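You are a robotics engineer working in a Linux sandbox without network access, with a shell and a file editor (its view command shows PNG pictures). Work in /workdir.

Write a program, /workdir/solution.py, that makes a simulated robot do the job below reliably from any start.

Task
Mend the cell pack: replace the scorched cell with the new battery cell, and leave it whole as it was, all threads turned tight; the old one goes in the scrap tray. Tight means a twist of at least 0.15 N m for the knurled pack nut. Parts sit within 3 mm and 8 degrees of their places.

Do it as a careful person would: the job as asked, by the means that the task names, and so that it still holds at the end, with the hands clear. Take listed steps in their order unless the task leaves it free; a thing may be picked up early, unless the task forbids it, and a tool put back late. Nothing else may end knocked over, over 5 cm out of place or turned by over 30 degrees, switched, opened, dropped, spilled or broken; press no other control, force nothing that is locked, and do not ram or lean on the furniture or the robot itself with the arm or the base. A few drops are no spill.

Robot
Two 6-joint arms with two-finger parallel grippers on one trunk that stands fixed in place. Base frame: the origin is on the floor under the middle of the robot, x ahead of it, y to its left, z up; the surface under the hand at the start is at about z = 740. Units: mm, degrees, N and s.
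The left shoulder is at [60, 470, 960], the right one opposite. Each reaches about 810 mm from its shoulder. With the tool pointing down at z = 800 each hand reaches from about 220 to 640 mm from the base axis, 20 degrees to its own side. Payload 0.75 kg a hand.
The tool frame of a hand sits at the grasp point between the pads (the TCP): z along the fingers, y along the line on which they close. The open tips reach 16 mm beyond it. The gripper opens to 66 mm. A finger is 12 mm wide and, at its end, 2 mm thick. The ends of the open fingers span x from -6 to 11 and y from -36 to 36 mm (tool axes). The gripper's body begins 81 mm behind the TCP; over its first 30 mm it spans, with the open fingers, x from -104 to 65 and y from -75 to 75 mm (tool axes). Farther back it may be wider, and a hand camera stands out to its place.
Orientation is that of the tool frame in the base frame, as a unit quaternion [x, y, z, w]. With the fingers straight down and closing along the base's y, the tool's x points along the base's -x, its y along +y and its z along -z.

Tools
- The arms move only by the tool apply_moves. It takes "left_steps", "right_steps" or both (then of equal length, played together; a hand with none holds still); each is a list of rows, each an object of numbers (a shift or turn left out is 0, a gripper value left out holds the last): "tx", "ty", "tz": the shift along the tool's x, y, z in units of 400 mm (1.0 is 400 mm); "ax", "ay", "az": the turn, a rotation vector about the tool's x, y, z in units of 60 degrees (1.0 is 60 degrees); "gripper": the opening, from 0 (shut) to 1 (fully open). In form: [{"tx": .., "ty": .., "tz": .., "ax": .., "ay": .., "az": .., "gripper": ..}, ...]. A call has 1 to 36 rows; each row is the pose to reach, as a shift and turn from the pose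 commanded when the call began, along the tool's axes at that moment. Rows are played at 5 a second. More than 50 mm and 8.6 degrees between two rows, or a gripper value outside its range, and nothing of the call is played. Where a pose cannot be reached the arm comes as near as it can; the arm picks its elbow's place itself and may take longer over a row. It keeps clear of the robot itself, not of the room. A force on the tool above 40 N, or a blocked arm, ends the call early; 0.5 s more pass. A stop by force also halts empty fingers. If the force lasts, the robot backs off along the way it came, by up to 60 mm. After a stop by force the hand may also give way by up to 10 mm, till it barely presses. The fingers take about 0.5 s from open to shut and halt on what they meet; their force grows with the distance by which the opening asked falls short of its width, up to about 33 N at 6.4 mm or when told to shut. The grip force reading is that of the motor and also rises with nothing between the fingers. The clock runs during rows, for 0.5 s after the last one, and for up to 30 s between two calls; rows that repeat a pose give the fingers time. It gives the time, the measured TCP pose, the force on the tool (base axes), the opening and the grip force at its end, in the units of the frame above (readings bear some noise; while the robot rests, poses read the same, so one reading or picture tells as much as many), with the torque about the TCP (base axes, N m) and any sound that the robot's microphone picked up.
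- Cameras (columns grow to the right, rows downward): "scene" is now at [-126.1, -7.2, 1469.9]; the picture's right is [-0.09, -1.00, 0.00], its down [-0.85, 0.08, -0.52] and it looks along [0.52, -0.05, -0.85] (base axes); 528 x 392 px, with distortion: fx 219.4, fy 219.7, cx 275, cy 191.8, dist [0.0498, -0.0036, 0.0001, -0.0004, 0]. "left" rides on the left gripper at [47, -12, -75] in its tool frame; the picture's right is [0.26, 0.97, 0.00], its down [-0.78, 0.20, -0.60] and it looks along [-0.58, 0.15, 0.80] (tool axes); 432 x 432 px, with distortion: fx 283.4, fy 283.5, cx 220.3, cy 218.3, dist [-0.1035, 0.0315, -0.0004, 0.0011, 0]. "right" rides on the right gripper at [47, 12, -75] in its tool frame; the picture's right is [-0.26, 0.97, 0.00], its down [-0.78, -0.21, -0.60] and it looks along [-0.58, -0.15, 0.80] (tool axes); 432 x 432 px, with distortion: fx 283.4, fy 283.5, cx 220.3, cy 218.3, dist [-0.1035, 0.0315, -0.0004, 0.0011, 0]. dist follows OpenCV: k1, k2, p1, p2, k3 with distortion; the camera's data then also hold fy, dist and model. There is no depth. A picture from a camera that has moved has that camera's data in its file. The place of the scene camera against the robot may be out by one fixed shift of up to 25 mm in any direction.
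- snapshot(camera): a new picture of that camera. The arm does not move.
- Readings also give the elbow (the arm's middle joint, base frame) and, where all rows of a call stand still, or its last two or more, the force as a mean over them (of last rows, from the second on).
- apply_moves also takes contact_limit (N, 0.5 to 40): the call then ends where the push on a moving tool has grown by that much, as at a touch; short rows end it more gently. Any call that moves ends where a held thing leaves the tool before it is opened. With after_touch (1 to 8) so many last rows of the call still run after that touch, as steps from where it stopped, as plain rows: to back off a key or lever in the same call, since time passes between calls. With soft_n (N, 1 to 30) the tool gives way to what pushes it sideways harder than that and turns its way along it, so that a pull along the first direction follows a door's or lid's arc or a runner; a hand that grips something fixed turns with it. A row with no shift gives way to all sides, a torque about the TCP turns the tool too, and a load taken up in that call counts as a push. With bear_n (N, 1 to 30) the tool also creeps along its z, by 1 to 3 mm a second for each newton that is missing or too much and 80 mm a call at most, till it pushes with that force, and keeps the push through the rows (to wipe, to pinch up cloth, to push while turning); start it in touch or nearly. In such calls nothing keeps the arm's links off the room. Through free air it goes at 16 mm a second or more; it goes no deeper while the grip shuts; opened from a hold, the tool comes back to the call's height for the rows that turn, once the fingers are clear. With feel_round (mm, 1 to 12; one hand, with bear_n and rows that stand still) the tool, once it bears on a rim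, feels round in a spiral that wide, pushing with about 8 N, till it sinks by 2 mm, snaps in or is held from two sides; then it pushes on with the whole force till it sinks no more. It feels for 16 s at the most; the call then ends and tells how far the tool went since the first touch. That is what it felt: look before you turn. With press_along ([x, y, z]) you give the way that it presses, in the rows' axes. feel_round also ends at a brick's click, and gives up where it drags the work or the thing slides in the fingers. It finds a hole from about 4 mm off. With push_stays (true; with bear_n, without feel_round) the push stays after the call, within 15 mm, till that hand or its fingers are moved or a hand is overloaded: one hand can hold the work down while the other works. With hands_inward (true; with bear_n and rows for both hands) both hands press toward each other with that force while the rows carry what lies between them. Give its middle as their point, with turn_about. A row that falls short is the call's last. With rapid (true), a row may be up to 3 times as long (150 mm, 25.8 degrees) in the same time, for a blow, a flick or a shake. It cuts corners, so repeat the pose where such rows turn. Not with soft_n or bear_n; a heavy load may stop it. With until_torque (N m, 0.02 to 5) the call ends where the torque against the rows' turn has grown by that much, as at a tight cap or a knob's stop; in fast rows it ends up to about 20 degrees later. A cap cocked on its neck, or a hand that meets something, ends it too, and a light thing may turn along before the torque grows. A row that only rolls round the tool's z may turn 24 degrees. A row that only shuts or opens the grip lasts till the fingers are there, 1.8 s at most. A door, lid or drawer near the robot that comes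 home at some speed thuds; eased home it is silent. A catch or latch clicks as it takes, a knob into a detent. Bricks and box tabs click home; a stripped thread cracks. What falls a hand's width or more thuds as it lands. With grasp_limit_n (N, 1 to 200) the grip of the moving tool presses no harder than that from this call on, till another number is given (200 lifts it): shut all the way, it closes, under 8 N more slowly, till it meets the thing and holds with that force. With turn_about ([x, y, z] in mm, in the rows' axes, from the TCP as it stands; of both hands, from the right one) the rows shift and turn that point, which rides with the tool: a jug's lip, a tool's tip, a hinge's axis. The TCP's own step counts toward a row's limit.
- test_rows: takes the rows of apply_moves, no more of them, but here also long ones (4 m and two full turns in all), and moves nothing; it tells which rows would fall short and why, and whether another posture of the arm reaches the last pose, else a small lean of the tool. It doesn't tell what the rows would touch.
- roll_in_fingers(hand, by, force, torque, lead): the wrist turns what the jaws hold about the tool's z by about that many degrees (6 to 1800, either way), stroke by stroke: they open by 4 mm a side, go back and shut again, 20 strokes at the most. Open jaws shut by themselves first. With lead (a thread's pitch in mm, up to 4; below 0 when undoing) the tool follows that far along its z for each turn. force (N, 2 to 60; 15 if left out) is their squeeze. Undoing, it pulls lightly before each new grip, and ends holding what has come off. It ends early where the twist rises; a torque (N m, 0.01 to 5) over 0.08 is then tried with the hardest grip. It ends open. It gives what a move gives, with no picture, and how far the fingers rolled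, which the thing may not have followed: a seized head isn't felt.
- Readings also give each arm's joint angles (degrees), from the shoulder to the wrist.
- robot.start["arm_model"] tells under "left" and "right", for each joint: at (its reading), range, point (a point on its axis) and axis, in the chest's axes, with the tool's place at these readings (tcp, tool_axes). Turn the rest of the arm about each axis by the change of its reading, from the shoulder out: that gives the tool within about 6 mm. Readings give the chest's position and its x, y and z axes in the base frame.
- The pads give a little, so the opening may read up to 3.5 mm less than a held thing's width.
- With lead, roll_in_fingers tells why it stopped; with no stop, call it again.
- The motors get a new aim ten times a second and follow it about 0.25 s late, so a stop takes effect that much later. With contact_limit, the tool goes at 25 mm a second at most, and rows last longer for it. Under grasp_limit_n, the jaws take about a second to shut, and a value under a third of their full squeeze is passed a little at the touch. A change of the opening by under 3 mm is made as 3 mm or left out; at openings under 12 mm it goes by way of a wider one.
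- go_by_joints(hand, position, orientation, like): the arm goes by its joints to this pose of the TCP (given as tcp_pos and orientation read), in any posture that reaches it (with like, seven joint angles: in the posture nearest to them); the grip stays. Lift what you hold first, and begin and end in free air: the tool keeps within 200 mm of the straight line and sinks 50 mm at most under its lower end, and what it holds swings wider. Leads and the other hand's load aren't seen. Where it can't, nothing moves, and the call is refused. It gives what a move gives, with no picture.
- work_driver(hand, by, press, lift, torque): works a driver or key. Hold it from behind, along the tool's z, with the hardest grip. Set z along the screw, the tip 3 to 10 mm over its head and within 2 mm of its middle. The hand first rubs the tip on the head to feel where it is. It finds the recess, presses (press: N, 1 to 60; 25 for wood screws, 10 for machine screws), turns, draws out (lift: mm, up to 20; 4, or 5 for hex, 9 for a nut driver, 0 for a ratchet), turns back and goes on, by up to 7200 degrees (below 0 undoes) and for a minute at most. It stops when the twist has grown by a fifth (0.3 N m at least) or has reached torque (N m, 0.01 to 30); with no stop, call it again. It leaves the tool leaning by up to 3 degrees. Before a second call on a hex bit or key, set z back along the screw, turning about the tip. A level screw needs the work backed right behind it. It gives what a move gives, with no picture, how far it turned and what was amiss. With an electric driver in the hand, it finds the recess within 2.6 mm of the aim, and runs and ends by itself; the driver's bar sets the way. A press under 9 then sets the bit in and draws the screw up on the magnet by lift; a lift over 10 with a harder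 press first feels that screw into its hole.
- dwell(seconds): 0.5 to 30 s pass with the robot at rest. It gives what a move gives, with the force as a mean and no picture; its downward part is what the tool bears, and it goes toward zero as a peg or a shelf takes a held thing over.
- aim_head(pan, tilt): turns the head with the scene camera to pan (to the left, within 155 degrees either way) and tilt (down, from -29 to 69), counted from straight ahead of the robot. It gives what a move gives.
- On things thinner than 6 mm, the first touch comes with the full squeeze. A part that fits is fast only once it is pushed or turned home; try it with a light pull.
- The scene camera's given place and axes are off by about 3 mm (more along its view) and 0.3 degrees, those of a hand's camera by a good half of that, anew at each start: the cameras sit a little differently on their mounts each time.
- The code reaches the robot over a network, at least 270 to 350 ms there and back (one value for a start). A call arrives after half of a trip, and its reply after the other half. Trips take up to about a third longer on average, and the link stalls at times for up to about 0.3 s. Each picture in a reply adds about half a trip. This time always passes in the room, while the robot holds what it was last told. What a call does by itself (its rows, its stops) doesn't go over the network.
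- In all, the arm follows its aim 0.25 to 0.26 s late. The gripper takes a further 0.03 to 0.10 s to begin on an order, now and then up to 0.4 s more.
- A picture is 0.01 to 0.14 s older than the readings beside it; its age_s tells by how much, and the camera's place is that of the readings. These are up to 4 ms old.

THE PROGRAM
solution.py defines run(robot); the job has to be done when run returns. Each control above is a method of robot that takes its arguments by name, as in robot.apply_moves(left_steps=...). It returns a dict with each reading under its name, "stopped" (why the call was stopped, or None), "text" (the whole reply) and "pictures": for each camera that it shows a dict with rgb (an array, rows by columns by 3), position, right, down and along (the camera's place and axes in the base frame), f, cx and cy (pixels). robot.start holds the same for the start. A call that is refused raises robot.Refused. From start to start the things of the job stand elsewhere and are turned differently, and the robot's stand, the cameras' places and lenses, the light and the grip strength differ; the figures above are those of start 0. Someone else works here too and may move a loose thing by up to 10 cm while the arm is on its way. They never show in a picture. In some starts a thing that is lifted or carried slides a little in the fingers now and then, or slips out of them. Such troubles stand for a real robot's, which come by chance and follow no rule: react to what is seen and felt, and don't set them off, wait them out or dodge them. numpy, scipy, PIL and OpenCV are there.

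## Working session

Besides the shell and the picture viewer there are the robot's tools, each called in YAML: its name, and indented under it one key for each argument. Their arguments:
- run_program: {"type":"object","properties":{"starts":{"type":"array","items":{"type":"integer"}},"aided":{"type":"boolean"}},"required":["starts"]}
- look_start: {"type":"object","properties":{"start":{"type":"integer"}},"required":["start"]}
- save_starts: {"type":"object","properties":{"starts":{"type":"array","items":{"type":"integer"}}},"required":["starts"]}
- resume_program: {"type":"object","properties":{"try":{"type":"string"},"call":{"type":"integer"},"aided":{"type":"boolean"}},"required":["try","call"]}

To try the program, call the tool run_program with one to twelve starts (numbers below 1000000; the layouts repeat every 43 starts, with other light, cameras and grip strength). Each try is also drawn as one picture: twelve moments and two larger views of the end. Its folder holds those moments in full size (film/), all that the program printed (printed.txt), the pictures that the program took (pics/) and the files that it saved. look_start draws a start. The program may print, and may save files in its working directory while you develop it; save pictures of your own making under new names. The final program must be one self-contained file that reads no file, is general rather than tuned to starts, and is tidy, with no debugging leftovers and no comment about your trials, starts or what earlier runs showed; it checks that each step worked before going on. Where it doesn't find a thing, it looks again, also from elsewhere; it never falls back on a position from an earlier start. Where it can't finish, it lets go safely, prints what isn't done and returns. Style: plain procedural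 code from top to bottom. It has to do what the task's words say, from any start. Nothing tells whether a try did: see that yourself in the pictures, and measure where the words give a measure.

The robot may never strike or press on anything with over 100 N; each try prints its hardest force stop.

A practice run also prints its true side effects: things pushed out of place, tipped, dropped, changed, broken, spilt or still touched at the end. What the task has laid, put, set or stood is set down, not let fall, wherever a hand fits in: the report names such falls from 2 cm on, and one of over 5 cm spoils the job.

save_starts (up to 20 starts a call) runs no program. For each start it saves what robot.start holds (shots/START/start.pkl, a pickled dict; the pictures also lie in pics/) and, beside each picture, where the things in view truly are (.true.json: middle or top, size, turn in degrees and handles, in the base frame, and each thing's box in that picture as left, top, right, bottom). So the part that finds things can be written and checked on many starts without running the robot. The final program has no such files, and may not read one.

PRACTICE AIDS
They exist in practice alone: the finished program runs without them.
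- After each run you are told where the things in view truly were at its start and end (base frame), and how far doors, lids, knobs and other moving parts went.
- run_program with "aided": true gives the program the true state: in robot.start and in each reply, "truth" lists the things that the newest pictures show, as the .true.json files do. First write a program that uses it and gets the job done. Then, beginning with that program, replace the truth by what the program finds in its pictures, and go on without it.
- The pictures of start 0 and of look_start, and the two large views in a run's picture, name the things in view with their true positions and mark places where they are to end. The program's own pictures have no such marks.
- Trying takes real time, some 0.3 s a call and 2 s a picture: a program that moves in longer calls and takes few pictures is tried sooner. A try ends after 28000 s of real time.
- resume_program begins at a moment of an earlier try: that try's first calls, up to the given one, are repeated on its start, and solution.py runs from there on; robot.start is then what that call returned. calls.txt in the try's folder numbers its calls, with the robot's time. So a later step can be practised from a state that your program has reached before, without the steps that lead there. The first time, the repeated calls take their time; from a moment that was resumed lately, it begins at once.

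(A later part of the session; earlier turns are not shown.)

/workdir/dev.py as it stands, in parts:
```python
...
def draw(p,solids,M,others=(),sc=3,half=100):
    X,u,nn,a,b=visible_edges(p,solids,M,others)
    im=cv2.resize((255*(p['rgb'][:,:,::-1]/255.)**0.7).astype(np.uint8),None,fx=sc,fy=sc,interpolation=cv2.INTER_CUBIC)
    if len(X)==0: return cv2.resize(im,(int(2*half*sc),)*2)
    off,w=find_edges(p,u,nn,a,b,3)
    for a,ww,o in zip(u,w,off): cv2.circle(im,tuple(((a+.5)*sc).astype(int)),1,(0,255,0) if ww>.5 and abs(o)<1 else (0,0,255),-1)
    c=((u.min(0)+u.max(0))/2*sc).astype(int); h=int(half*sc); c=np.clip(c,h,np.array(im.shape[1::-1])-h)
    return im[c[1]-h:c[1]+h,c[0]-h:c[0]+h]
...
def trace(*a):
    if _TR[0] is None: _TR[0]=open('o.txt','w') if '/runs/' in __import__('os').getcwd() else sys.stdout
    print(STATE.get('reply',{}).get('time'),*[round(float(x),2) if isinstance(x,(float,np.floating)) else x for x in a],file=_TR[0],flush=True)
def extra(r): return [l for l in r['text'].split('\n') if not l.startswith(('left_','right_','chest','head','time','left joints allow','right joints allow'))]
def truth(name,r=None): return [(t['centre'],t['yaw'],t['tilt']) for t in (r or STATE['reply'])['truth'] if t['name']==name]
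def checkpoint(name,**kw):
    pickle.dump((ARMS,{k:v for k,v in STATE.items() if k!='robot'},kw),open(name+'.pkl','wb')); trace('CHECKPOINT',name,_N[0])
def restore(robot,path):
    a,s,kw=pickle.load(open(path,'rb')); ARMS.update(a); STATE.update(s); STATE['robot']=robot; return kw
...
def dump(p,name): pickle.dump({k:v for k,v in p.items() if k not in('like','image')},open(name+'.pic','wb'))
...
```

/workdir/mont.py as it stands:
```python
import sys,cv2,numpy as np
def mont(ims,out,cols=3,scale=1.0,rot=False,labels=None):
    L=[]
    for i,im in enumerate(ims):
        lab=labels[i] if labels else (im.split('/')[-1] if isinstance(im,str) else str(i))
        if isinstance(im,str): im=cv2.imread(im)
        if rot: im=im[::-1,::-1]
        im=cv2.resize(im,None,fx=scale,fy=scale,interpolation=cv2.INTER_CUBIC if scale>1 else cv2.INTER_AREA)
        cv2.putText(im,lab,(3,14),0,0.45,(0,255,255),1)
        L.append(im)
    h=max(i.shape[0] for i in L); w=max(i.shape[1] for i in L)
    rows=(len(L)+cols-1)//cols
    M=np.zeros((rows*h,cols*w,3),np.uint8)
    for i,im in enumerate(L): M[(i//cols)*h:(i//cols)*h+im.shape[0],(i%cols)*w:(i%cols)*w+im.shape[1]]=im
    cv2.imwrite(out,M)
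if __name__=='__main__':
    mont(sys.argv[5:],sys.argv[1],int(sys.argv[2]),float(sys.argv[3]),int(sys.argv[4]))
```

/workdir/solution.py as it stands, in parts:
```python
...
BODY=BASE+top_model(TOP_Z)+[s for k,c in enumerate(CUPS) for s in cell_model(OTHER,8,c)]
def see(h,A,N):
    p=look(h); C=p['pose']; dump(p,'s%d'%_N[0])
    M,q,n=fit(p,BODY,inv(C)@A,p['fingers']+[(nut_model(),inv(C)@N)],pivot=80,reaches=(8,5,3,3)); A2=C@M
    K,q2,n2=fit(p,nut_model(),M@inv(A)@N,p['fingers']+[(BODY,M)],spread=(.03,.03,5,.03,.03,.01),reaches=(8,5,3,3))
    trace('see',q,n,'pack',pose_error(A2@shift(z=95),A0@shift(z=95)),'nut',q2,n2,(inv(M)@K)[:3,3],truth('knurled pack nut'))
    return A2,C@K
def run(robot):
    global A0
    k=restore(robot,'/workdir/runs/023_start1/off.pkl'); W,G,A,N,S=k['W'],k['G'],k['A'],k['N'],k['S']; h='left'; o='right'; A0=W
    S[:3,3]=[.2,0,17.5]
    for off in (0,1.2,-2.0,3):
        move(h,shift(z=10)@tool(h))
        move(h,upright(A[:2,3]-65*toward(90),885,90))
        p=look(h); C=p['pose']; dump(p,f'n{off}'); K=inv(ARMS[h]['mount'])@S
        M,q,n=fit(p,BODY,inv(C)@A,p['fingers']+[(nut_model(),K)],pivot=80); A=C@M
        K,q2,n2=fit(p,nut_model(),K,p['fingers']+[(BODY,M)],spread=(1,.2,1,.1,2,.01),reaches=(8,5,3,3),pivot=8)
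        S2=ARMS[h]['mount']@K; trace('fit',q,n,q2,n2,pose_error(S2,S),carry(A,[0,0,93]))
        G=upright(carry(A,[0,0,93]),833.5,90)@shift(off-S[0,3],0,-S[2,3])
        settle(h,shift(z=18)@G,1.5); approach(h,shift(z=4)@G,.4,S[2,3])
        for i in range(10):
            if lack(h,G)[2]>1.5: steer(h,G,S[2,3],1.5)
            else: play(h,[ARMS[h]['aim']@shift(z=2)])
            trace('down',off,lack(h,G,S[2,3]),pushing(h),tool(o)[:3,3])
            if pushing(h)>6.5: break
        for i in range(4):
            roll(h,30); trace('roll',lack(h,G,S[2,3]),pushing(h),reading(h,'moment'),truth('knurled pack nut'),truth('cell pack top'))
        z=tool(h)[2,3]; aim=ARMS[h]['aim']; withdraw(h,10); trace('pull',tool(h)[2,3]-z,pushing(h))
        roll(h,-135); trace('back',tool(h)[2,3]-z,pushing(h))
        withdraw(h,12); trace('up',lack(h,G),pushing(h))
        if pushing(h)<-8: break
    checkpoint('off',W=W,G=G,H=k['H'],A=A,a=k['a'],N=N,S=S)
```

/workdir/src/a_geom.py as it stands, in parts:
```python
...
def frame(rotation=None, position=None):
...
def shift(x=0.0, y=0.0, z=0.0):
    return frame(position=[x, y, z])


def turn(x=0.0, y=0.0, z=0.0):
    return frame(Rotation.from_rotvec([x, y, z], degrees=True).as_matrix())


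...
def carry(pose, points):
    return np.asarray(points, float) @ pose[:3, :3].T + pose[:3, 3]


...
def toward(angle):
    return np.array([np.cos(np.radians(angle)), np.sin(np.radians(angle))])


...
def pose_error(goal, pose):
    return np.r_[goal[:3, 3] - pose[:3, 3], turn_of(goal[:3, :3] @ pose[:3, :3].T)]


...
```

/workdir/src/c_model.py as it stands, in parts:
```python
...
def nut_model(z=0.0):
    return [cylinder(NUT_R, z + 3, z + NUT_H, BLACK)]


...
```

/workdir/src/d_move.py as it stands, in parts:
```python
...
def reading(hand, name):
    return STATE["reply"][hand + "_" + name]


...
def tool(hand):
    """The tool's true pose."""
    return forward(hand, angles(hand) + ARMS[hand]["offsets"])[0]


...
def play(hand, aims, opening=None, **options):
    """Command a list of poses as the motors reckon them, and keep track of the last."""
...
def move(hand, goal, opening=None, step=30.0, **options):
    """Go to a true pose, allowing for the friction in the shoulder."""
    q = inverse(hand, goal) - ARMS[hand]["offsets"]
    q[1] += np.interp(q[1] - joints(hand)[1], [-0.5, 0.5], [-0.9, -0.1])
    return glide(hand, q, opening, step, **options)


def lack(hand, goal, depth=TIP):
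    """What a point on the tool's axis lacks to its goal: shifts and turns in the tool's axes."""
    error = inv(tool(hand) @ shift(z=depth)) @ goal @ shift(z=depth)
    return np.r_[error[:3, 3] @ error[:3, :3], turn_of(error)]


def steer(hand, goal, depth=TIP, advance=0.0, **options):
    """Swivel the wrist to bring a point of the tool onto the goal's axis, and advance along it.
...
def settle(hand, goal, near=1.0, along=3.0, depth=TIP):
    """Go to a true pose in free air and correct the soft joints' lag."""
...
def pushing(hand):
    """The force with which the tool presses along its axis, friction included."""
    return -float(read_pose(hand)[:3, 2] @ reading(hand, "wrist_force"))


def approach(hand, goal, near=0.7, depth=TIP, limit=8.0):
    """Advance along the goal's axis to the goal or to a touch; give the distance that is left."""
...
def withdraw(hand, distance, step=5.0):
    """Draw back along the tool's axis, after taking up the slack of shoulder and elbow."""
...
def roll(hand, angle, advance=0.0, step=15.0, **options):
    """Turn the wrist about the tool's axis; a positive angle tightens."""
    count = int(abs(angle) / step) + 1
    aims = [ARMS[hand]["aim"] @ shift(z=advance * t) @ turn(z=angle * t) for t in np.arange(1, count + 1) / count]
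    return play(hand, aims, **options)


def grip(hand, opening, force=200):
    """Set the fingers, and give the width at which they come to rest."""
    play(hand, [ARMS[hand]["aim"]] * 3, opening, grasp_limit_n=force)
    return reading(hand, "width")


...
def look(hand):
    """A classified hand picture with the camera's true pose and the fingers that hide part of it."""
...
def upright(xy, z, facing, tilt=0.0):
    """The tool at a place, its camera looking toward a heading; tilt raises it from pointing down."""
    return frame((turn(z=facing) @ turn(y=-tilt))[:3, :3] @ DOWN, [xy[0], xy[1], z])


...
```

```bash
cd /workdir && sed -i "s/'left joints allow'/'stops so far','left joints allow'/" dev.py && python3 - <<'E'
s=open('solution.py').read()
s=s[:s.index('def run')]+'''def run(robot):
    global A0
    k=restore(robot,'/workdir/runs/022_start1/off.pkl'); W,G,A,N=k['W'],k['G'],k['A'],k['N']; h='left'; o='right'; A0=W
    S=frame(turn(x=180)[:3,:3],[.2,0,17.5]); withdraw(h,20)
    for off in (0,0.8,-1.5):
        move(h,shift(z=10)@tool(h))
        move(h,upright(A[:2,3]-65*toward(0),885,0))
        p=look(h); C=p['pose']; dump(p,f'n{off}'); K=inv(ARMS[h]['mount'])@S
        M,q,n=fit(p,BODY,inv(C)@A,p['fingers']+[(nut_model(),K)],pivot=80); A=C@M
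        K,q2,n2=fit(p,nut_model(),K,p['fingers']+[(BODY,M)],spread=(1,.2,1,.1,2,.01),reaches=(8,5,3,3),pivot=8)
        S2=ARMS[h]['mount']@K; trace('fit',q,n,q2,n2,pose_error(S2,S),carry(A,[0,0,93]),truth('knurled pack nut'))
        cv2.imwrite(f'n{off}.png',np.hstack([draw(p,nut_model(),K,p['fingers'],5,70),draw(p,BODY,M,p['fingers'],5,70)]))
        G=upright(carry(A,[0,0,93]),833.5,90)@shift(off-S[0,3],0,-S[2,3])
        move(h,upright(A[:2,3],885,0))
        settle(h,shift(z=18)@G,1.5); approach(h,shift(z=3)@G,.4,S[2,3])
        for i in range(10):
            if lack(h,G)[2]>.6: steer(h,G,S[2,3],1.5)
            else: play(h,[ARMS[h]['aim']@shift(z=2)])
            trace('down',off,lack(h,G,S[2,3]),pushing(h),tool(o)[:3,3])
            if pushing(h)>6.5: break
        for i in range(4):
            roll(h,30); trace('roll',pose_error(tool(h),G),pushing(h),reading(h,'moment'),truth('knurled pack nut'),truth('cell pack top'))
        z=tool(h)[2,3]; aim=ARMS[h]['aim']; withdraw(h,10); trace('pull',tool(h)[2,3]-z,pushing(h))
        roll(h,-135); trace('back',tool(h)[2,3]-z,pushing(h))
        withdraw(h,12); trace('up',lack(h,G),pushing(h))
        if pushing(h)<-8: break
'''
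open('solution.py','w').write(s)
E
```

```text
(no output)
```

resume_program:
  try: "022_start1"
  call: 271
  aided: true

```text
start 1: the program ran to its end; ended at 508 s after 98 calls; force stops 0; side effects: bp lid is still touched; bp nut is still touched; picture: runs/025_start1/film.png
truly, at the start (base frame, mm): cell pack base middle [332.0, -8.0, 787.0], turned -92.0 degrees; battery cell middle [339.0, -22.0, 780.0], turned -92.0 degrees; battery cell middle [338.0, 161.0, 772.0], turned -91.0 degrees; cell pack top middle [332.0, -8.0, 817.0], turned -92.0 degrees; knurled pack nut middle [332.0, -8.0, 834.0], turned -92.0 degrees; scorched cell middle [316.0, -8.0, 780.0], turned -92.0 degrees; scrap top [382.0, -201.0, 744.0], turned -50.0 degrees; scrap tray middle [382.0, -201.0, 757.0], turned -50.0 degrees; leaflet middle [626.0, -51.0, 873.0], turned -97.0 degrees
truly, at the end (base frame, mm): cell pack base middle [328.0, -4.0, 787.0], turned -89.0 degrees; battery cell middle [336.0, -17.0, 781.0], turned -86.0 degrees; battery cell middle [336.0, 10.0, 781.0], turned -85.0 degrees; battery cell middle [338.0, 161.0, 772.0], turned -91.0 degrees; cell pack top middle [328.0, -4.0, 817.0], turned -92.0 degrees; knurled pack nut middle [332.0, -6.0, 860.0], turned 25.0 degrees; scorched cell middle [313.0, -3.0, 781.0], turned -88.0 degrees; scrap tray middle [382.0, -201.0, 757.0], turned -50.0 degrees; leaflet middle [626.0, -51.0, 873.0], turned -97.0 degrees
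```

```bash
cd /workdir && R=$(ls -d runs/*|tail -1); cat $R/o.txt | grep -v 'settle\|approach'| cut -c1-190 | head -70; tail -1 $R/calls.txt; cp $R/n0.png pics/m.png
```

```text
380.3 fit 0.93 152 0.68 26 [-0.92  0.15 -0.06 -0.   -0.24  0.  ] [346.74   1.78 832.41] [([265.0, -6.0, 872.0], -89.0, 0)]
421.1 down 0 [ 0.98  1.12  0.54 -0.07  0.1   0.1 ] 4.2 [339.13 -31.3  824.68]
422.2 down 0 [ 0.68  1.22  0.44 -0.07  0.1   0.19] 5.87 [339.13 -31.3  824.68]
423.2 down 0 [ 0.11  1.73  0.15 -0.14 -0.14  0.18] 9.87 [339.13 -31.39 824.59]
424.7 roll [  1.19  -0.76   0.35  -0.18  -0.2  -29.28] 3.47 [-0.1, -0.04, -0.01] [([335.0, -6.0, 840.0], -27.0, 1)] [([332.0, -7.0, 817.0], -93.0, 0)]
426.2 roll [ -1.21  -1.38  -1.4   -0.17   0.03 -59.5 ] 3.07 [0.11, -0.08, 0.01] [([333.0, -7.0, 839.0], -57.0, 0)] [([333.0, -7.0, 817.0], -93.0, 1)]
427.7 roll [ -1.31  -1.29  -1.58  -0.11  -0.06 -89.74] 4.01 [0.06, -0.03, 0.03] [([333.0, -7.0, 839.0], -87.0, 0)] [([333.0, -7.0, 817.0], -93.0, 0)]
429.2 roll [  -1.31   -1.19   -1.69   -0.12   -0.08 -119.57] 3.34 [0.03, 0.04, 0.03] [([333.0, -7.0, 838.0], -117.0, 0)] [([332.0, -7.0, 817.0], -93.0, 0)]
431.7 pull 0.39 -8.02
434.6 back 3.44 -1.12
437.2 up [-1.74  1.18 16.63  0.02 -0.36 14.99] -4.03
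442.0 fit 0.87 140 0.82 31 [-1.06  0.31  0.48  0.   -0.33  0.  ] [343.64   3.11 832.79] [([270.0, -6.0, 872.0], -88.0, 0)]
455.3 down 0.8 [-0.16  0.54  2.95 -0.79 -0.02 -0.1 ] 1.32 [337.23 -30.12 824.48]
456.4 down 0.8 [ 0.08 -0.95 -1.08 -0.15  0.32 -0.09] -0.37 [336.93 -29.92 824.58]
457.5 down 0.8 [ 0.03 -0.95 -1.08 -0.14  0.16 -0.18] 2.35 [336.93 -29.92 824.58]
458.6 down 0.8 [ 0.04 -0.85 -1.18 -0.14  0.16 -0.18] 5.18 [337.03 -30.02 824.58]
459.6 down 0.8 [-0.38 -0.51 -1.15 -0.3   0.15 -0.26] 8.01 [337.33 -30.21 824.49]
461.1 roll [ -0.21  -0.82  -1.44  -0.03  -0.36 -29.89] 9.07 [0.2, 0.2, 0.05] [([331.0, -6.0, 839.0], -27.0, 0)] [([331.0, -6.0, 817.0], -92.0, 0)]
462.6 roll [  0.09  -0.8   -1.56  -0.02  -0.31 -59.75] 7.87 [0.07, 0.14, 0.04] [([331.0, -6.0, 839.0], -57.0, 0)] [([331.0, -6.0, 817.0], -92.0, 0)]
464.1 roll [  0.19  -0.8   -1.65   0.04  -0.43 -89.54] 8.65 [0.15, 0.15, 0.0] [([331.0, -6.0, 838.0], -86.0, 0)] [([331.0, -6.0, 817.0], -92.0, 0)]
465.6 roll [   0.37   -0.51   -2.02    0.24   -0.69 -119.51] 10.82 [0.13, 0.16, 0.04] [([331.0, -6.0, 838.0], -116.0, 0)] [([331.0, -6.0, 817.0], -92.0, 0)]
468.2 pull 2.41 -8.2
471.0 back 4.22 0.09
473.6 up [-1.71  0.14 14.93 -0.61 -0.73 14.91] -3.28
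478.4 fit 0.9 139 0.83 30 [-1.07  0.3   0.3   0.   -0.11  0.  ] [343.76   3.11 832.89] [([267.0, -4.0, 874.0], -87.0, 0)]
493.1 down -1.5 [ 0.65 -0.33  0.89  0.01  0.33  0.07] 2.59 [337.33 -30.21 824.59]
494.2 down -1.5 [ 0.11  0.01 -0.16 -0.21 -0.07 -0.2 ] 8.29 [337.53 -30.29 824.6 ]
495.7 roll [ -0.45  -1.18  -1.57   0.14  -0.2  -29.9 ] -0.12 [0.03, 0.02, 0.01] [([330.0, -5.0, 839.0], -21.0, 0)] [([330.0, -5.0, 817.0], -92.0, 0)]
497.1 roll [ -0.16  -1.66  -1.78  -0.18  -0.3  -60.02] 3.37 [0.0, -0.01, 0.03] [([330.0, -5.0, 839.0], -50.0, 0)] [([330.0, -6.0, 817.0], -92.0, 0)]
498.6 roll [ -0.26  -1.87  -1.78  -0.04  -0.33 -89.78] 1.0 [-0.01, 0.01, 0.02] [([329.0, -5.0, 839.0], -80.0, 0)] [([330.0, -5.0, 817.0], -92.0, 0)]
500.2 roll [  -0.66   -2.06   -1.79   -0.14   -0.47 -120.09] 1.27 [-0.05, 0.04, 0.02] [([329.0, -5.0, 838.0], -110.0, 0)] [([330.0, -5.0, 817.0], -92.0, 0)]
502.7 pull 0.93 -10.7
505.6 back 3.47 -3.01
508.2 up [-2.52  1.17 19.48 -0.37 -0.62 14.63] -4.77
369 508.2 s apply_moves
```

View /workdir/pics/m.png

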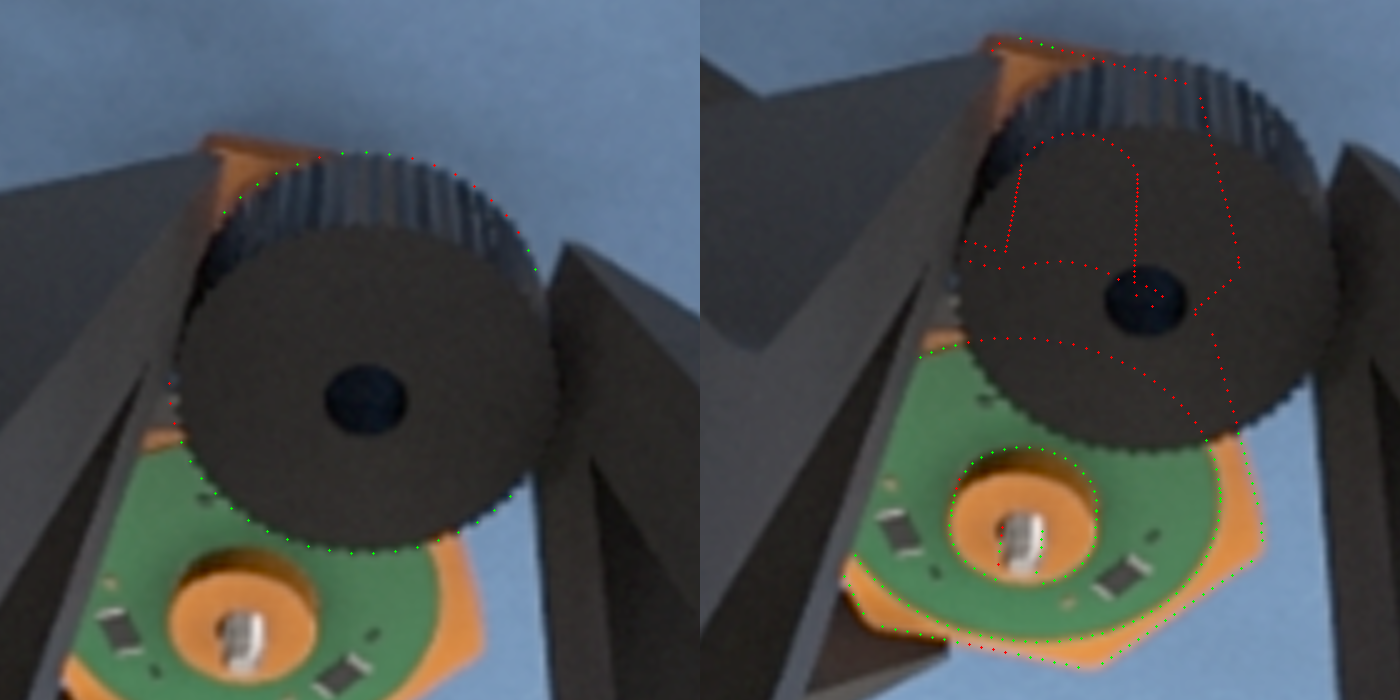

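```bash
cd /workdir && python3 - <<'E'
s=open('solution.py').read()
s=s[:s.index("        for i in range(4):\n            roll(h,30)")].replace('(0,0.8,-1.5)','(0.9,)')+'''    for s in range(24):
        r=roll(h,120,step=12,until_torque=0.09); trace('turn',s,pose_error(tool(h),G),pushing(h),reading(h,'moment')[2],truth('knurled pack nut'),truth('cell pack top'),truth('cell pack base'))
        grip(h,36); 
        if s%3==0 or r['stopped']:
            roll(h,lack(h,G)[5],step=23); A,N=see(h,A,A@shift(z=91.7-.267*s))
        else: roll(h,lack(h,G)[5],step=23)
        G=upright(N[:2,3],831.7+17.5-.267*s,90)@shift(-.5); settle(h,G,.8,1.5); grip(h,0)
        if r['stopped'] and s>15: break
    checkpoint('snug',W=W,G=G,H=k['H'],A=A,a=k['a'],N=N,S=S)
    for i in range(22):
        roll(h,5); r=play(h,[ARMS[h]['aim']]*4)
        trace('tight',lack(h,G),reading(h,'moment')[2],reading(o,'moment')[2],truth('knurled pack nut'),truth('cell pack top'),truth('cell pack base'))
'''
open('solution.py','w').write(s)
E
```

```text
(no output)
```

resume_program:
  try: "022_start1"
  call: 271
  aided: true

```text
start 1: the program ran to its end; ended at 713 s after 208 calls; force stops 0; side effects: bp lid is still touched; bp nut is still touched; picture: runs/026_start1/film.png
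truly, at the start (base frame, mm): cell pack base middle [332.0, -8.0, 787.0], turned -92.0 degrees; battery cell middle [339.0, -22.0, 780.0], turned -92.0 degrees; battery cell middle [338.0, 161.0, 772.0], turned -91.0 degrees; cell pack top middle [332.0, -8.0, 817.0], turned -92.0 degrees; knurled pack nut middle [332.0, -8.0, 834.0], turned -92.0 degrees; scorched cell middle [316.0, -8.0, 780.0], turned -92.0 degrees; scrap top [382.0, -201.0, 744.0], turned -50.0 degrees; scrap tray middle [382.0, -201.0, 757.0], turned -50.0 degrees; leaflet middle [626.0, -51.0, 873.0], turned -97.0 degrees
truly, at the end (base frame, mm): cell pack base middle [328.0, -4.0, 787.0], turned -94.0 degrees; battery cell middle [335.0, -18.0, 780.0], turned -91.0 degrees; battery cell middle [338.0, 161.0, 772.0], turned -91.0 degrees; cell pack top middle [329.0, -4.0, 816.0], turned -92.0 degrees; knurled pack nut middle [328.0, -4.0, 833.0], turned 120.0 degrees; scorched cell middle [313.0, -3.0, 780.0], turned -90.0 degrees; scrap tray middle [382.0, -201.0, 757.0], turned -50.0 degrees; leaflet middle [626.0, -51.0, 873.0], turned -97.0 degrees
```

```bash
cd /workdir && R=$(ls -d runs/*|tail -1); grep -c settle $R/o.txt; cat $R/o.txt | grep -v 'settle\|approach'| sed 's/\.0\b//g' | tr -s ' ' | cut -c1-220 | head -80; tail -1 $R/calls.txt
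```

```text
70
380.4 fit 0.93 153 0.8 32 [-1.09 0.21 0.12 -0. -0.45 -0. ] [346.79 1.87 832.38] [([266, -5, 872], -89, 0)]
406.9 down 0.9 [-0.06 -0.07 -1.52 -2.01 0.81 0.12] -0.34 [340.03 -31.67 825.09]
408.1 down 0.9 [-0.06 0.03 -1.52 -2.01 0.81 0.13] 4.12 [340.03 -31.67 824.99]
409.2 down 0.9 [-0.29 0.15 -1.6 -2.09 0.73 0.12] 5.54 [340.03 -31.77 824.99]
410.5 down 0.9 [-1.08 1.11 -1.85 -2.33 0.48 0.03] 12.23 [340.83 -32.36 824.79]
415.1 turn 0 [ 0.68 -1.56 -2.9 3.02 -1.28 -119.38] 4.19 0.05 [([335, -8, 838], -119, 0)] [([335, -8, 817], -93, 0)] [([335, -8, 787], -92, 0)]
419.1 see 0.77 150 pack [ 3.56 0.28 0.66 0.52 -0.08 -0.28] nut 0.5 21 [-0.01 -0. 91.78] [([335, -8, 838], -119, 0)]
431.2 turn 1 [ -0.37 0.28 -1.56 -0. 0.22 -119.77] 2.9 0.05 [([334, -7, 838], 121, 0)] [([333, -7, 817], -93, 0)] [([334, -7, 787], -93, 0)]
442.5 turn 2 [ -0.96 -0.22 0.08 -0.1 0.31 -119.53] 0.62 0.05 [([335, -8, 838], 2, 0)] [([334, -8, 817], -93, 0)] [([335, -8, 787], -94, 0)]
453.1 turn 3 [ 0.03 -0.45 -0.17 0.27 -0.1 -119.19] 7.18 0.03 [([335, -8, 838], -117, 0)] [([334, -8, 817], -93, 0)] [([335, -8, 787], -95, 0)]
456.9 see 0.76 137 pack [ 3.13 0.82 0.77 0.24 -0.08 -1.5 ] nut 0.37 21 [-0.01 -0.01 90. ] [([335, -8, 838], -117, 0)]
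463.1 turn 4 [ 0.57 -0.96 0.19 0.18 0.02 -119.66] -0.41 0.04 [([335, -8, 837], 124, 0)] [([334, -7, 817], -93, 0)] [([335, -8, 787], -95, 0)]
472.9 turn 5 [ 0.37 -0.54 0.03 0.09 0.12 -119.55] 5.26 0.02 [([334, -8, 837], 5, 0)] [([334, -7, 817], -93, 0)] [([335, -7, 787], -95, 0)]
482.9 turn 6 [ -0.42 0.36 -0.74 0.09 0.7 -119.43] 0.11 0.06 [([333, -6, 837], -114, 0)] [([333, -6, 817], -93, 0)] [([333, -6, 787], -95, 0)]
486.7 see 0.75 132 pack [ 1.6 1.62 0.69 0.59 -0.04 -1.23] nut 0.42 22 [-0.01 -0. 89.89] [([333, -6, 837], -114, 0)]
494.6 turn 7 [ 0.71 -0.32 0.59 -0.29 0.9 -119.27] 0.04 0.05 [([333, -6, 837], 127, 0)] [([333, -6, 817], -93, 0)] [([333, -6, 787], -96, 0)]
512.5 turn 8 [ 0.19 -0.03 -0.93 -0.3 0.71 -119.29] 0.06 0.02 [([333, -6, 836], 8, 0)] [([332, -6, 817], -93, 0)] [([333, -6, 787], -96, 0)]
522.3 turn 9 [ -0.1 -0.04 0.23 -0.19 1. -119.42] -0.39 0.05 [([333, -6, 836], -110, 0)] [([332, -6, 817], -93, 0)] [([333, -6, 787], -96, 0)]
526 see 0.78 139 pack [ 1.02 1.66 0.81 0.6 -0.02 -1.1 ] nut 0.32 19 [-0.01 -0. 88.82] [([333, -6, 836], -109, 0)]
531.4 turn 10 [ 0.85 -0.56 -0.12 -0.19 0.81 -119.53] -0.12 0.07 [([333, -6, 836], 132, 0)] [([333, -6, 817], -93, 0)] [([333, -6, 787], -96, 0)]
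542.1 turn 11 [ 1.14 -0.02 -1.6 -0.58 0.83 -119.65] 0.61 0 [([332, -6, 836], 13, 0)] [([332, -6, 817], -93, 0)] [([332, -6, 787], -96, 0)]
551.8 turn 12 [ 0.24 -0.04 -1.13 -0.48 0.92 -119.79] 2.09 0.04 [([332, -6, 835], -106, 0)] [([332, -6, 817], -93, 0)] [([332, -6, 787], -96, 0)]
555.6 see 0.75 135 pack [ 0.71 1.73 0.63 0.58 0.18 -0.92] nut 0.47 29 [-0.01 -0. 88.09] [([332, -6, 835], -106, 0)]
562.3 turn 13 [ 0.46 -0.58 -1.54 -0.49 0.73 -119.91] 2.59 0.03 [([332, -6, 835], 134, 0)] [([332, -6, 817], -93, 0)] [([332, -6, 787], -96, 0)]
572.4 turn 14 [ 0.46 -0.29 -1.87 -0.39 0.82 -119.81] 1.65 0.03 [([332, -6, 835], 14, 0)] [([332, -6, 817], -93, 0)] [([332, -6, 787], -96, 0)]
589.1 turn 15 [ -0.73 0.62 -1.35 -0.48 1.3 -119.54] -0.46 0.03 [([331, -5, 835], -105, 0)] [([331, -5, 817], -93, 0)] [([331, -5, 787], -97, 0)]
592.9 see 0.7 131 pack [-0.18 2.65 0.43 0.75 0.19 -1.17] nut 0.43 26 [-0.01 -0.01 87.39] [([331, -5, 834], -105, 0)]
601.9 turn 16 [ -1.68 0.67 0.42 0.05 -0.29 -119.5 ] 0.53 0.03 [([329, -4, 835], 136, 1)] [([329, -4, 818], -92, 1)] [([329, -4, 787], -96, 1)]
616.7 turn 17 [ -1.89 0.25 0.82 0.13 -0.6 -119.29] -2.15 0.08 [([330, -5, 835], 16, 1)] [([330, -5, 818], -92, 1)] [([330, -5, 788], -96, 1)]
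629.9 turn 18 [ -1.61 -0.07 0.13 0.3 -0.81 -118.83] -0.78 0.09 [([328, -4, 834], -103, 1)] [([329, -4, 817], -92, 1)] [([329, -4, 787], -95, 1)]
634.1 see 0.74 143 pack [-1.47 3.23 0.35 0.67 0.38 -0.31] nut 0.46 27 [ 0.01 0. 86.89] [([329, -5, 834], -103, 0)]
641.7 # 156 apply_moves stopped in row 4 (left hand): the torque grew by the amount asked; the commanded pose is now the measured one ['stopped in row 4 (left hand): the torque grew by the amount asked; the commanded pos
641.7 turn 19 [ 0.05 0.37 1.47 -0.33 -0.28 -27.78] 1.46 -0.08 [([329, -5, 834], -131, 0)] [([330, -5, 817], -92, 0)] [([329, -5, 787], -94, 0)]
644.7 see 0.81 153 pack [-1.6 3.01 0.41 0.52 0.39 -0.39] nut 0.44 27 [ 0.02 0. 86.83] [([329, -5, 834], -131, 0)]
651.5 CHECKPOINT snug 164
654.5 tight [ 0.03 -0.45 0.71 -0.04 -0.45 -4.37] 0.08 -0.04 [([329, -4, 834], -135, 0)] [([329, -4, 817], -92, 0)] [([329, -4, 787], -94, 0)]
657.3 tight [ 0.03 -0.49 0.69 0.05 -0.55 -9.57] 0.05 -0.03 [([329, -4, 834], -140, 0)] [([329, -4, 817], -92, 0)] [([329, -4, 787], -94, 0)]
660 tight [ 0.13 -0.47 0.69 -0.01 -0.51 -14.38] 0.07 -0.03 [([329, -4, 834], -145, 0)] [([329, -4, 817], -92, 0)] [([329, -4, 787], -94, 0)]
662.8 tight [ 0.1 -0.47 0.6 -0.07 -0.62 -19.54] 0.01 -0.09 [([329, -4, 834], -150, 0)] [([329, -4, 817], -92, 0)] [([329, -4, 787], -94, 0)]
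665.6 tight [ 0.13 -0.37 0.59 -0.05 -0.5 -24.02] 0.09 -0.1 [([329, -4, 834], -155, 0)] [([329, -4, 817], -92, 0)] [([329, -4, 787], -94, 0)]
668.3 tight [ 0.17 -0.37 0.59 -0.03 -0.37 -29.11] 0.06 -0.09 [([329, -4, 834], -160, 0)] [([329, -4, 817], -92, 0)] [([329, -4, 787], -94, 0)]
671.1 tight [ 0.24 -0.48 0.59 -0.07 -0.49 -34.19] 0.11 -0.05 [([329, -4, 834], -165, 0)] [([329, -4, 817], -92, 0)] [([329, -4, 787], -94, 0)]
673.8 tight [ 0.25 -0.5 0.57 -0.02 -0.53 -39.06] 0.06 -0.02 [([329, -4, 834], -170, 0)] [([329, -4, 817], -92, 0)] [([329, -4, 787], -94, 0)]
676.5 tight [ 0.56 -0.49 0.48 -0.06 -0.48 -44.45] 0.11 -0.08 [([329, -4, 834], -175, 0)] [([329, -4, 817], -92, 0)] [([329, -4, 787], -94, 0)]
679.3 tight [ 0.53 -0.48 0.49 -0.17 -0.53 -49.25] 0.1 -0.09 [([329, -4, 834], -180, 0)] [([329, -4, 817], -92, 0)] [([329, -4, 787], -94, 0)]
682.1 tight [ 0.53 -0.47 0.49 -0.2 -0.49 -54.22] 0.08 -0.06 [([329, -4, 834], 175, 0)] [([329, -4, 817], -92, 0)] [([329, -4, 787], -94, 0)]
684.9 tight [ 0.64 -0.57 0.39 -0.22 -0.46 -59.11] 0.07 -0.08 [([329, -4, 834], 170, 0)] [([329, -4, 817], -92, 0)] [([329, -4, 787], -94, 0)]
687.6 tight [ 0.61 -0.57 0.5 -0.31 -0.51 -64.43] 0.11 -0.07 [([329, -4, 834], 165, 0)] [([329, -4, 817], -92, 0)] [([329, -4, 787], -94, 0)]
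690.4 tight [ 0.76 -0.69 0.48 -0.16 -0.48 -69.21] 0.11 -0.11 [([329, -4, 834], 160, 0)] [([329, -4, 817], -92, 0)] [([329, -4, 787], -94, 0)]
693.1 tight [ 0.76 -0.89 0.47 -0.16 -0.46 -74.18] 0.1 -0.11 [([328, -4, 834], 155, 0)] [([329, -4, 817], -92, 0)] [([329, -4, 787], -94, 0)]
695.9 tight [ 0.74 -0.9 0.38 -0.25 -0.53 -79.15] 0.08 -0.07 [([328, -4, 833], 150, 0)] [([329, -4, 817], -92, 0)] [([328, -4, 787], -94, 0)]
698.6 tight [ 0.73 -0.87 0.4 -0.34 -0.44 -83.87] 0.08 -0.09 [([328, -4, 833], 145, 0)] [([329, -4, 817], -92, 0)] [([328, -4, 787], -94, 0)]
701.4 tight [ 0.74 -0.87 0.39 -0.33 -0.42 -89.14] 0.13 -0.09 [([328, -4, 833], 140, 0)] [([329, -4, 817], -92, 0)] [([328, -4, 787], -94, 0)]
704.2 tight [ 0.74 -0.98 0.39 -0.32 -0.41 -94.06] 0.07 -0.11 [([328, -4, 833], 135, 0)] [([329, -4, 816], -92, 0)] [([328, -4, 787], -94, 0)]
707 tight [ 0.83 -0.99 0.38 -0.39 -0.5 -99.12] 0.06 -0.07 [([328, -4, 833], 130, 0)] [([328, -4, 816], -92, 0)] [([328, -4, 787], -94, 0)]
709.7 tight [ 0.73 -1. 0.37 -0.38 -0.51 -103.85] 0.09 -0.1 [([328, -4, 833], 125, 0)] [([329, -4, 816], -92, 0)] [([328, -4, 787], -94, 0)]
712.5 tight [ 0.73 -0.98 0.39 -0.44 -0.42 -109.08] 0.07 -0.06 [([328, -4, 833], 120, 0)] [([329, -4, 816], -92, 0)] [([328, -4, 787], -94, 0)]
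479 712.5 s apply_moves
```

```bash
cd /workdir && python3 - <<'E'
s=open('solution.py').read()
s=s[:s.index('def run')]+'''def run(robot):
    global A0
    k=restore(robot,'/workdir/runs/026_start1/snug.pkl'); W,G,A,N=k['W'],k['G'],k['A'],k['N']; h='left'; o='right'; A0=W
    STATE['reply']=robot.start; ARMS[h]['aim']=ARMS[h]['aim']@turn(z=110)
    for s in range(3):
        grip(h,36); roll(h,lack(h,G)[5],step=23); A,N=see(h,A,A@shift(z=87)); G=upright(N[:2,3],844,90)@shift(-.5); settle(h,G,.8,1.5); grip(h,0)
        for i in range(12):
            roll(h,10); r=play(h,[ARMS[h]['aim']]*4)
            trace('tight',lack(h,G)[5],reading(h,'moment')[2],reading(o,'moment')[2],truth('knurled pack nut'),truth('cell pack top'),truth('cell pack base'))
        if lack(h,G)[5]>-80: break
'''
open('solution.py','w').write(s)
E
```

```text
(no output)
```

resume_program:
  try: "026_start1"
  call: 479
  aided: true

```text
start 1: the program ran to its end; ended at 836 s after 87 calls; force stops 0; side effects: bp lid is still touched; picture: runs/027_start1/film.png
truly, at the start (base frame, mm): cell pack base middle [332.0, -8.0, 787.0], turned -92.0 degrees; battery cell middle [339.0, -22.0, 780.0], turned -92.0 degrees; battery cell middle [338.0, 161.0, 772.0], turned -91.0 degrees; cell pack top middle [332.0, -8.0, 817.0], turned -92.0 degrees; knurled pack nut middle [332.0, -8.0, 834.0], turned -92.0 degrees; scorched cell middle [316.0, -8.0, 780.0], turned -92.0 degrees; scrap top [382.0, -201.0, 744.0], turned -50.0 degrees; scrap tray middle [382.0, -201.0, 757.0], turned -50.0 degrees; leaflet middle [626.0, -51.0, 873.0], turned -97.0 degrees
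truly, at the end (base frame, mm): cell pack base middle [350.0, -15.0, 789.0], turned -96.0 degrees; battery cell middle [356.0, -29.0, 783.0], turned -95.0 degrees; battery cell middle [338.0, 161.0, 772.0], turned -91.0 degrees; cell pack top middle [352.0, -13.0, 819.0], turned -96.0 degrees; knurled pack nut middle [353.0, -12.0, 835.0], turned 78.0 degrees; scorched cell middle [334.0, -13.0, 783.0], turned -94.0 degrees; scrap tray middle [382.0, -201.0, 757.0], turned -50.0 degrees; leaflet middle [626.0, -51.0, 873.0], turned -97.0 degrees
```

```bash
cd /workdir && R=$(ls -d runs/*|tail -1); cat $R/o.txt | grep -v 'settle\|approach'| sed 's/\.0\b//g' | tr -s ' ' | cut -c1-220 | head -80; tail -1 $R/calls.txt
```

```text
716 see 0.76 145 pack [-2.87 4.23 0.11 0.37 0.3 -0.42] nut 0.47 27 [ 0.01 -0. 86.9 ] [([328, -4, 833], 120, 0)]
721.1 tight -9.42 0.1 -0.09 [([328, -4, 833], 112, 0)] [([328, -4, 816], -92, 0)] [([328, -4, 787], -94, 0)]
724 tight -19.23 0.09 -0.08 [([328, -4, 833], 102, 0)] [([328, -4, 816], -92, 0)] [([328, -4, 787], -94, 0)]
726.7 tight -29.28 0.08 -0.07 [([328, -4, 833], 97, 0)] [([329, -4, 816], -92, 0)] [([328, -4, 787], -94, 0)]
729.6 tight -38.97 0.05 -0.12 [([328, -4, 833], 93, 0)] [([328, -4, 816], -92, 0)] [([328, -4, 787], -94, 0)]
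732.3 tight -49.26 0.08 -0.09 [([328, -4, 833], 84, 0)] [([328, -4, 816], -92, 0)] [([328, -4, 787], -94, 0)]
735 tight -58.29 0.26 -0.2 [([328, -4, 833], 78, 0)] [([328, -4, 816], -92, 0)] [([328, -4, 787], -95, 0)]
737.8 tight -67.94 0.22 -0.23 [([328, -3, 833], 77, 0)] [([328, -3, 816], -92, 0)] [([328, -4, 787], -95, 0)]
740.7 tight -78.94 0.17 -0.11 [([326, -3, 833], 77, 0)] [([326, -3, 816], -92, 0)] [([326, -3, 787], -95, 0)]
743.4 tight -88.11 0.26 -0.21 [([326, -3, 833], 76, 0)] [([326, -3, 816], -92, 0)] [([326, -3, 787], -96, 0)]
746.3 tight -97.86 0.31 -0.22 [([326, -3, 833], 76, 0)] [([326, -3, 816], -92, 0)] [([326, -3, 787], -96, 0)]
749 tight -109.08 0.12 -0.16 [([326, -3, 833], 76, 0)] [([326, -3, 816], -92, 0)] [([326, -3, 787], -96, 0)]
751.8 tight -118.34 0.33 -0.19 [([326, -3, 833], 76, 0)] [([327, -3, 816], -92, 0)] [([326, -3, 787], -96, 0)]
755.5 see 0.7 133 pack [-4.08 5.05 -0.08 0.43 0.43 -0.58] nut 0.49 29 [ 0.01 -0. 86.99] [([327, -3, 833], 77, 0)]
760.7 tight -8.44 0.25 -0.19 [([327, -3, 833], 77, 0)] [([328, -3, 816], -92, 0)] [([327, -3, 787], -95, 0)]
763.4 tight -18.97 0.19 -0.13 [([328, -3, 833], 77, 0)] [([328, -3, 816], -92, 0)] [([328, -3, 787], -95, 0)]
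766.2 tight -27.94 0.28 -0.2 [([328, -3, 833], 76, 0)] [([328, -3, 816], -92, 0)] [([328, -3, 787], -96, 0)]
769 tight -38.04 0.3 -0.22 [([328, -3, 833], 76, 0)] [([328, -3, 816], -92, 0)] [([328, -3, 787], -96, 0)]
771.7 tight -49 0.19 -0.14 [([328, -3, 833], 76, 0)] [([328, -3, 816], -92, 0)] [([328, -3, 787], -96, 0)]
774.4 tight -58.86 0.22 -0.21 [([328, -3, 833], 76, 0)] [([328, -3, 816], -92, 0)] [([328, -3, 787], -96, 0)]
777.2 tight -70.01 0.08 -0.08 [([329, -4, 833], 76, 0)] [([330, -4, 816], -93, 0)] [([329, -4, 787], -96, 0)]
779.9 tight -78.91 0.24 -0.13 [([332, -5, 833], 76, 0)] [([332, -5, 816], -93, 0)] [([332, -5, 787], -97, 0)]
781.6 # 49 apply_moves stopped in row 1 (left hand): the held thing left the tool; the commanded pose is now the measured one ['stopped in row 1 (left hand): the held thing left the tool; the commanded pose is now the me
783.2 tight -90.84 0.04 -0.01 [([337, -9, 834], 81, 2)] [([336, -8, 817], -94, 2)] [([336, -7, 788], -97, 2)]
786 tight -100.61 0.01 -0.06 [([337, -9, 834], 82, 2)] [([337, -8, 817], -94, 2)] [([336, -8, 788], -96, 2)]
788.8 tight -110.34 0.05 0 [([337, -9, 834], 82, 2)] [([337, -8, 817], -94, 2)] [([336, -8, 788], -96, 2)]
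791.5 tight -120.46 0.01 -0.02 [([338, -9, 834], 83, 2)] [([338, -9, 817], -94, 2)] [([337, -8, 788], -95, 2)]
795.3 see 0.24 44 pack [ 10.53 14.2 -40.16 0.76 5.85 -2.26] nut 0.44 4 [ 0. -0. 94.72] [([341, -12, 835], 82, 4)]
800.6 # 62 apply_moves stopped in row 3 (left hand): the arm was blocked (hand on something outside); the commanded pose is now the measured one ['stopped in row 3 (left hand): the arm was blocked (hand on something outs
805.1 tight -13.19 -0.03 -0.08 [([354, -12, 835], 77, 5)] [([352, -13, 819], -97, 5)] [([351, -14, 789], -97, 5)]
807.9 tight -23.32 0 -0.04 [([354, -12, 835], 77, 5)] [([352, -13, 819], -97, 5)] [([351, -14, 789], -97, 5)]
810.8 tight -33.29 0 -0.08 [([354, -12, 835], 78, 5)] [([352, -13, 819], -97, 5)] [([350, -14, 789], -97, 5)]
813.6 tight -43.14 -0.04 -0.06 [([354, -12, 835], 78, 5)] [([352, -13, 819], -97, 5)] [([350, -14, 789], -97, 5)]
816.3 tight -53.2 0.01 -0.03 [([353, -12, 835], 78, 5)] [([352, -13, 819], -97, 5)] [([350, -14, 789], -97, 5)]
819.1 tight -63.07 0.04 -0.03 [([353, -12, 835], 78, 5)] [([352, -13, 819], -97, 5)] [([350, -14, 789], -97, 5)]
821.9 tight -73.21 -0.01 -0.04 [([353, -12, 835], 78, 5)] [([352, -13, 819], -96, 5)] [([350, -15, 789], -97, 5)]
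824.6 tight -83.35 -0.05 -0.03 [([353, -12, 835], 78, 5)] [([352, -13, 819], -96, 5)] [([350, -15, 789], -97, 5)]
827.5 tight -92.99 0.04 0.01 [([353, -12, 835], 78, 5)] [([352, -13, 819], -96, 5)] [([350, -15, 789], -97, 5)]
830.2 tight -103.34 -0.02 -0.04 [([353, -12, 835], 78, 5)] [([352, -13, 819], -96, 5)] [([350, -15, 789], -96, 5)]
833 tight -113.46 -0.02 -0.05 [([353, -12, 835], 78, 5)] [([352, -13, 819], -96, 5)] [([350, -15, 789], -96, 5)]
835.7 tight -123.05 0.02 -0.04 [([353, -12, 835], 78, 5)] [([352, -13, 819], -96, 5)] [([350, -15, 789], -96, 5)]
566 835.7 s apply_moves
```

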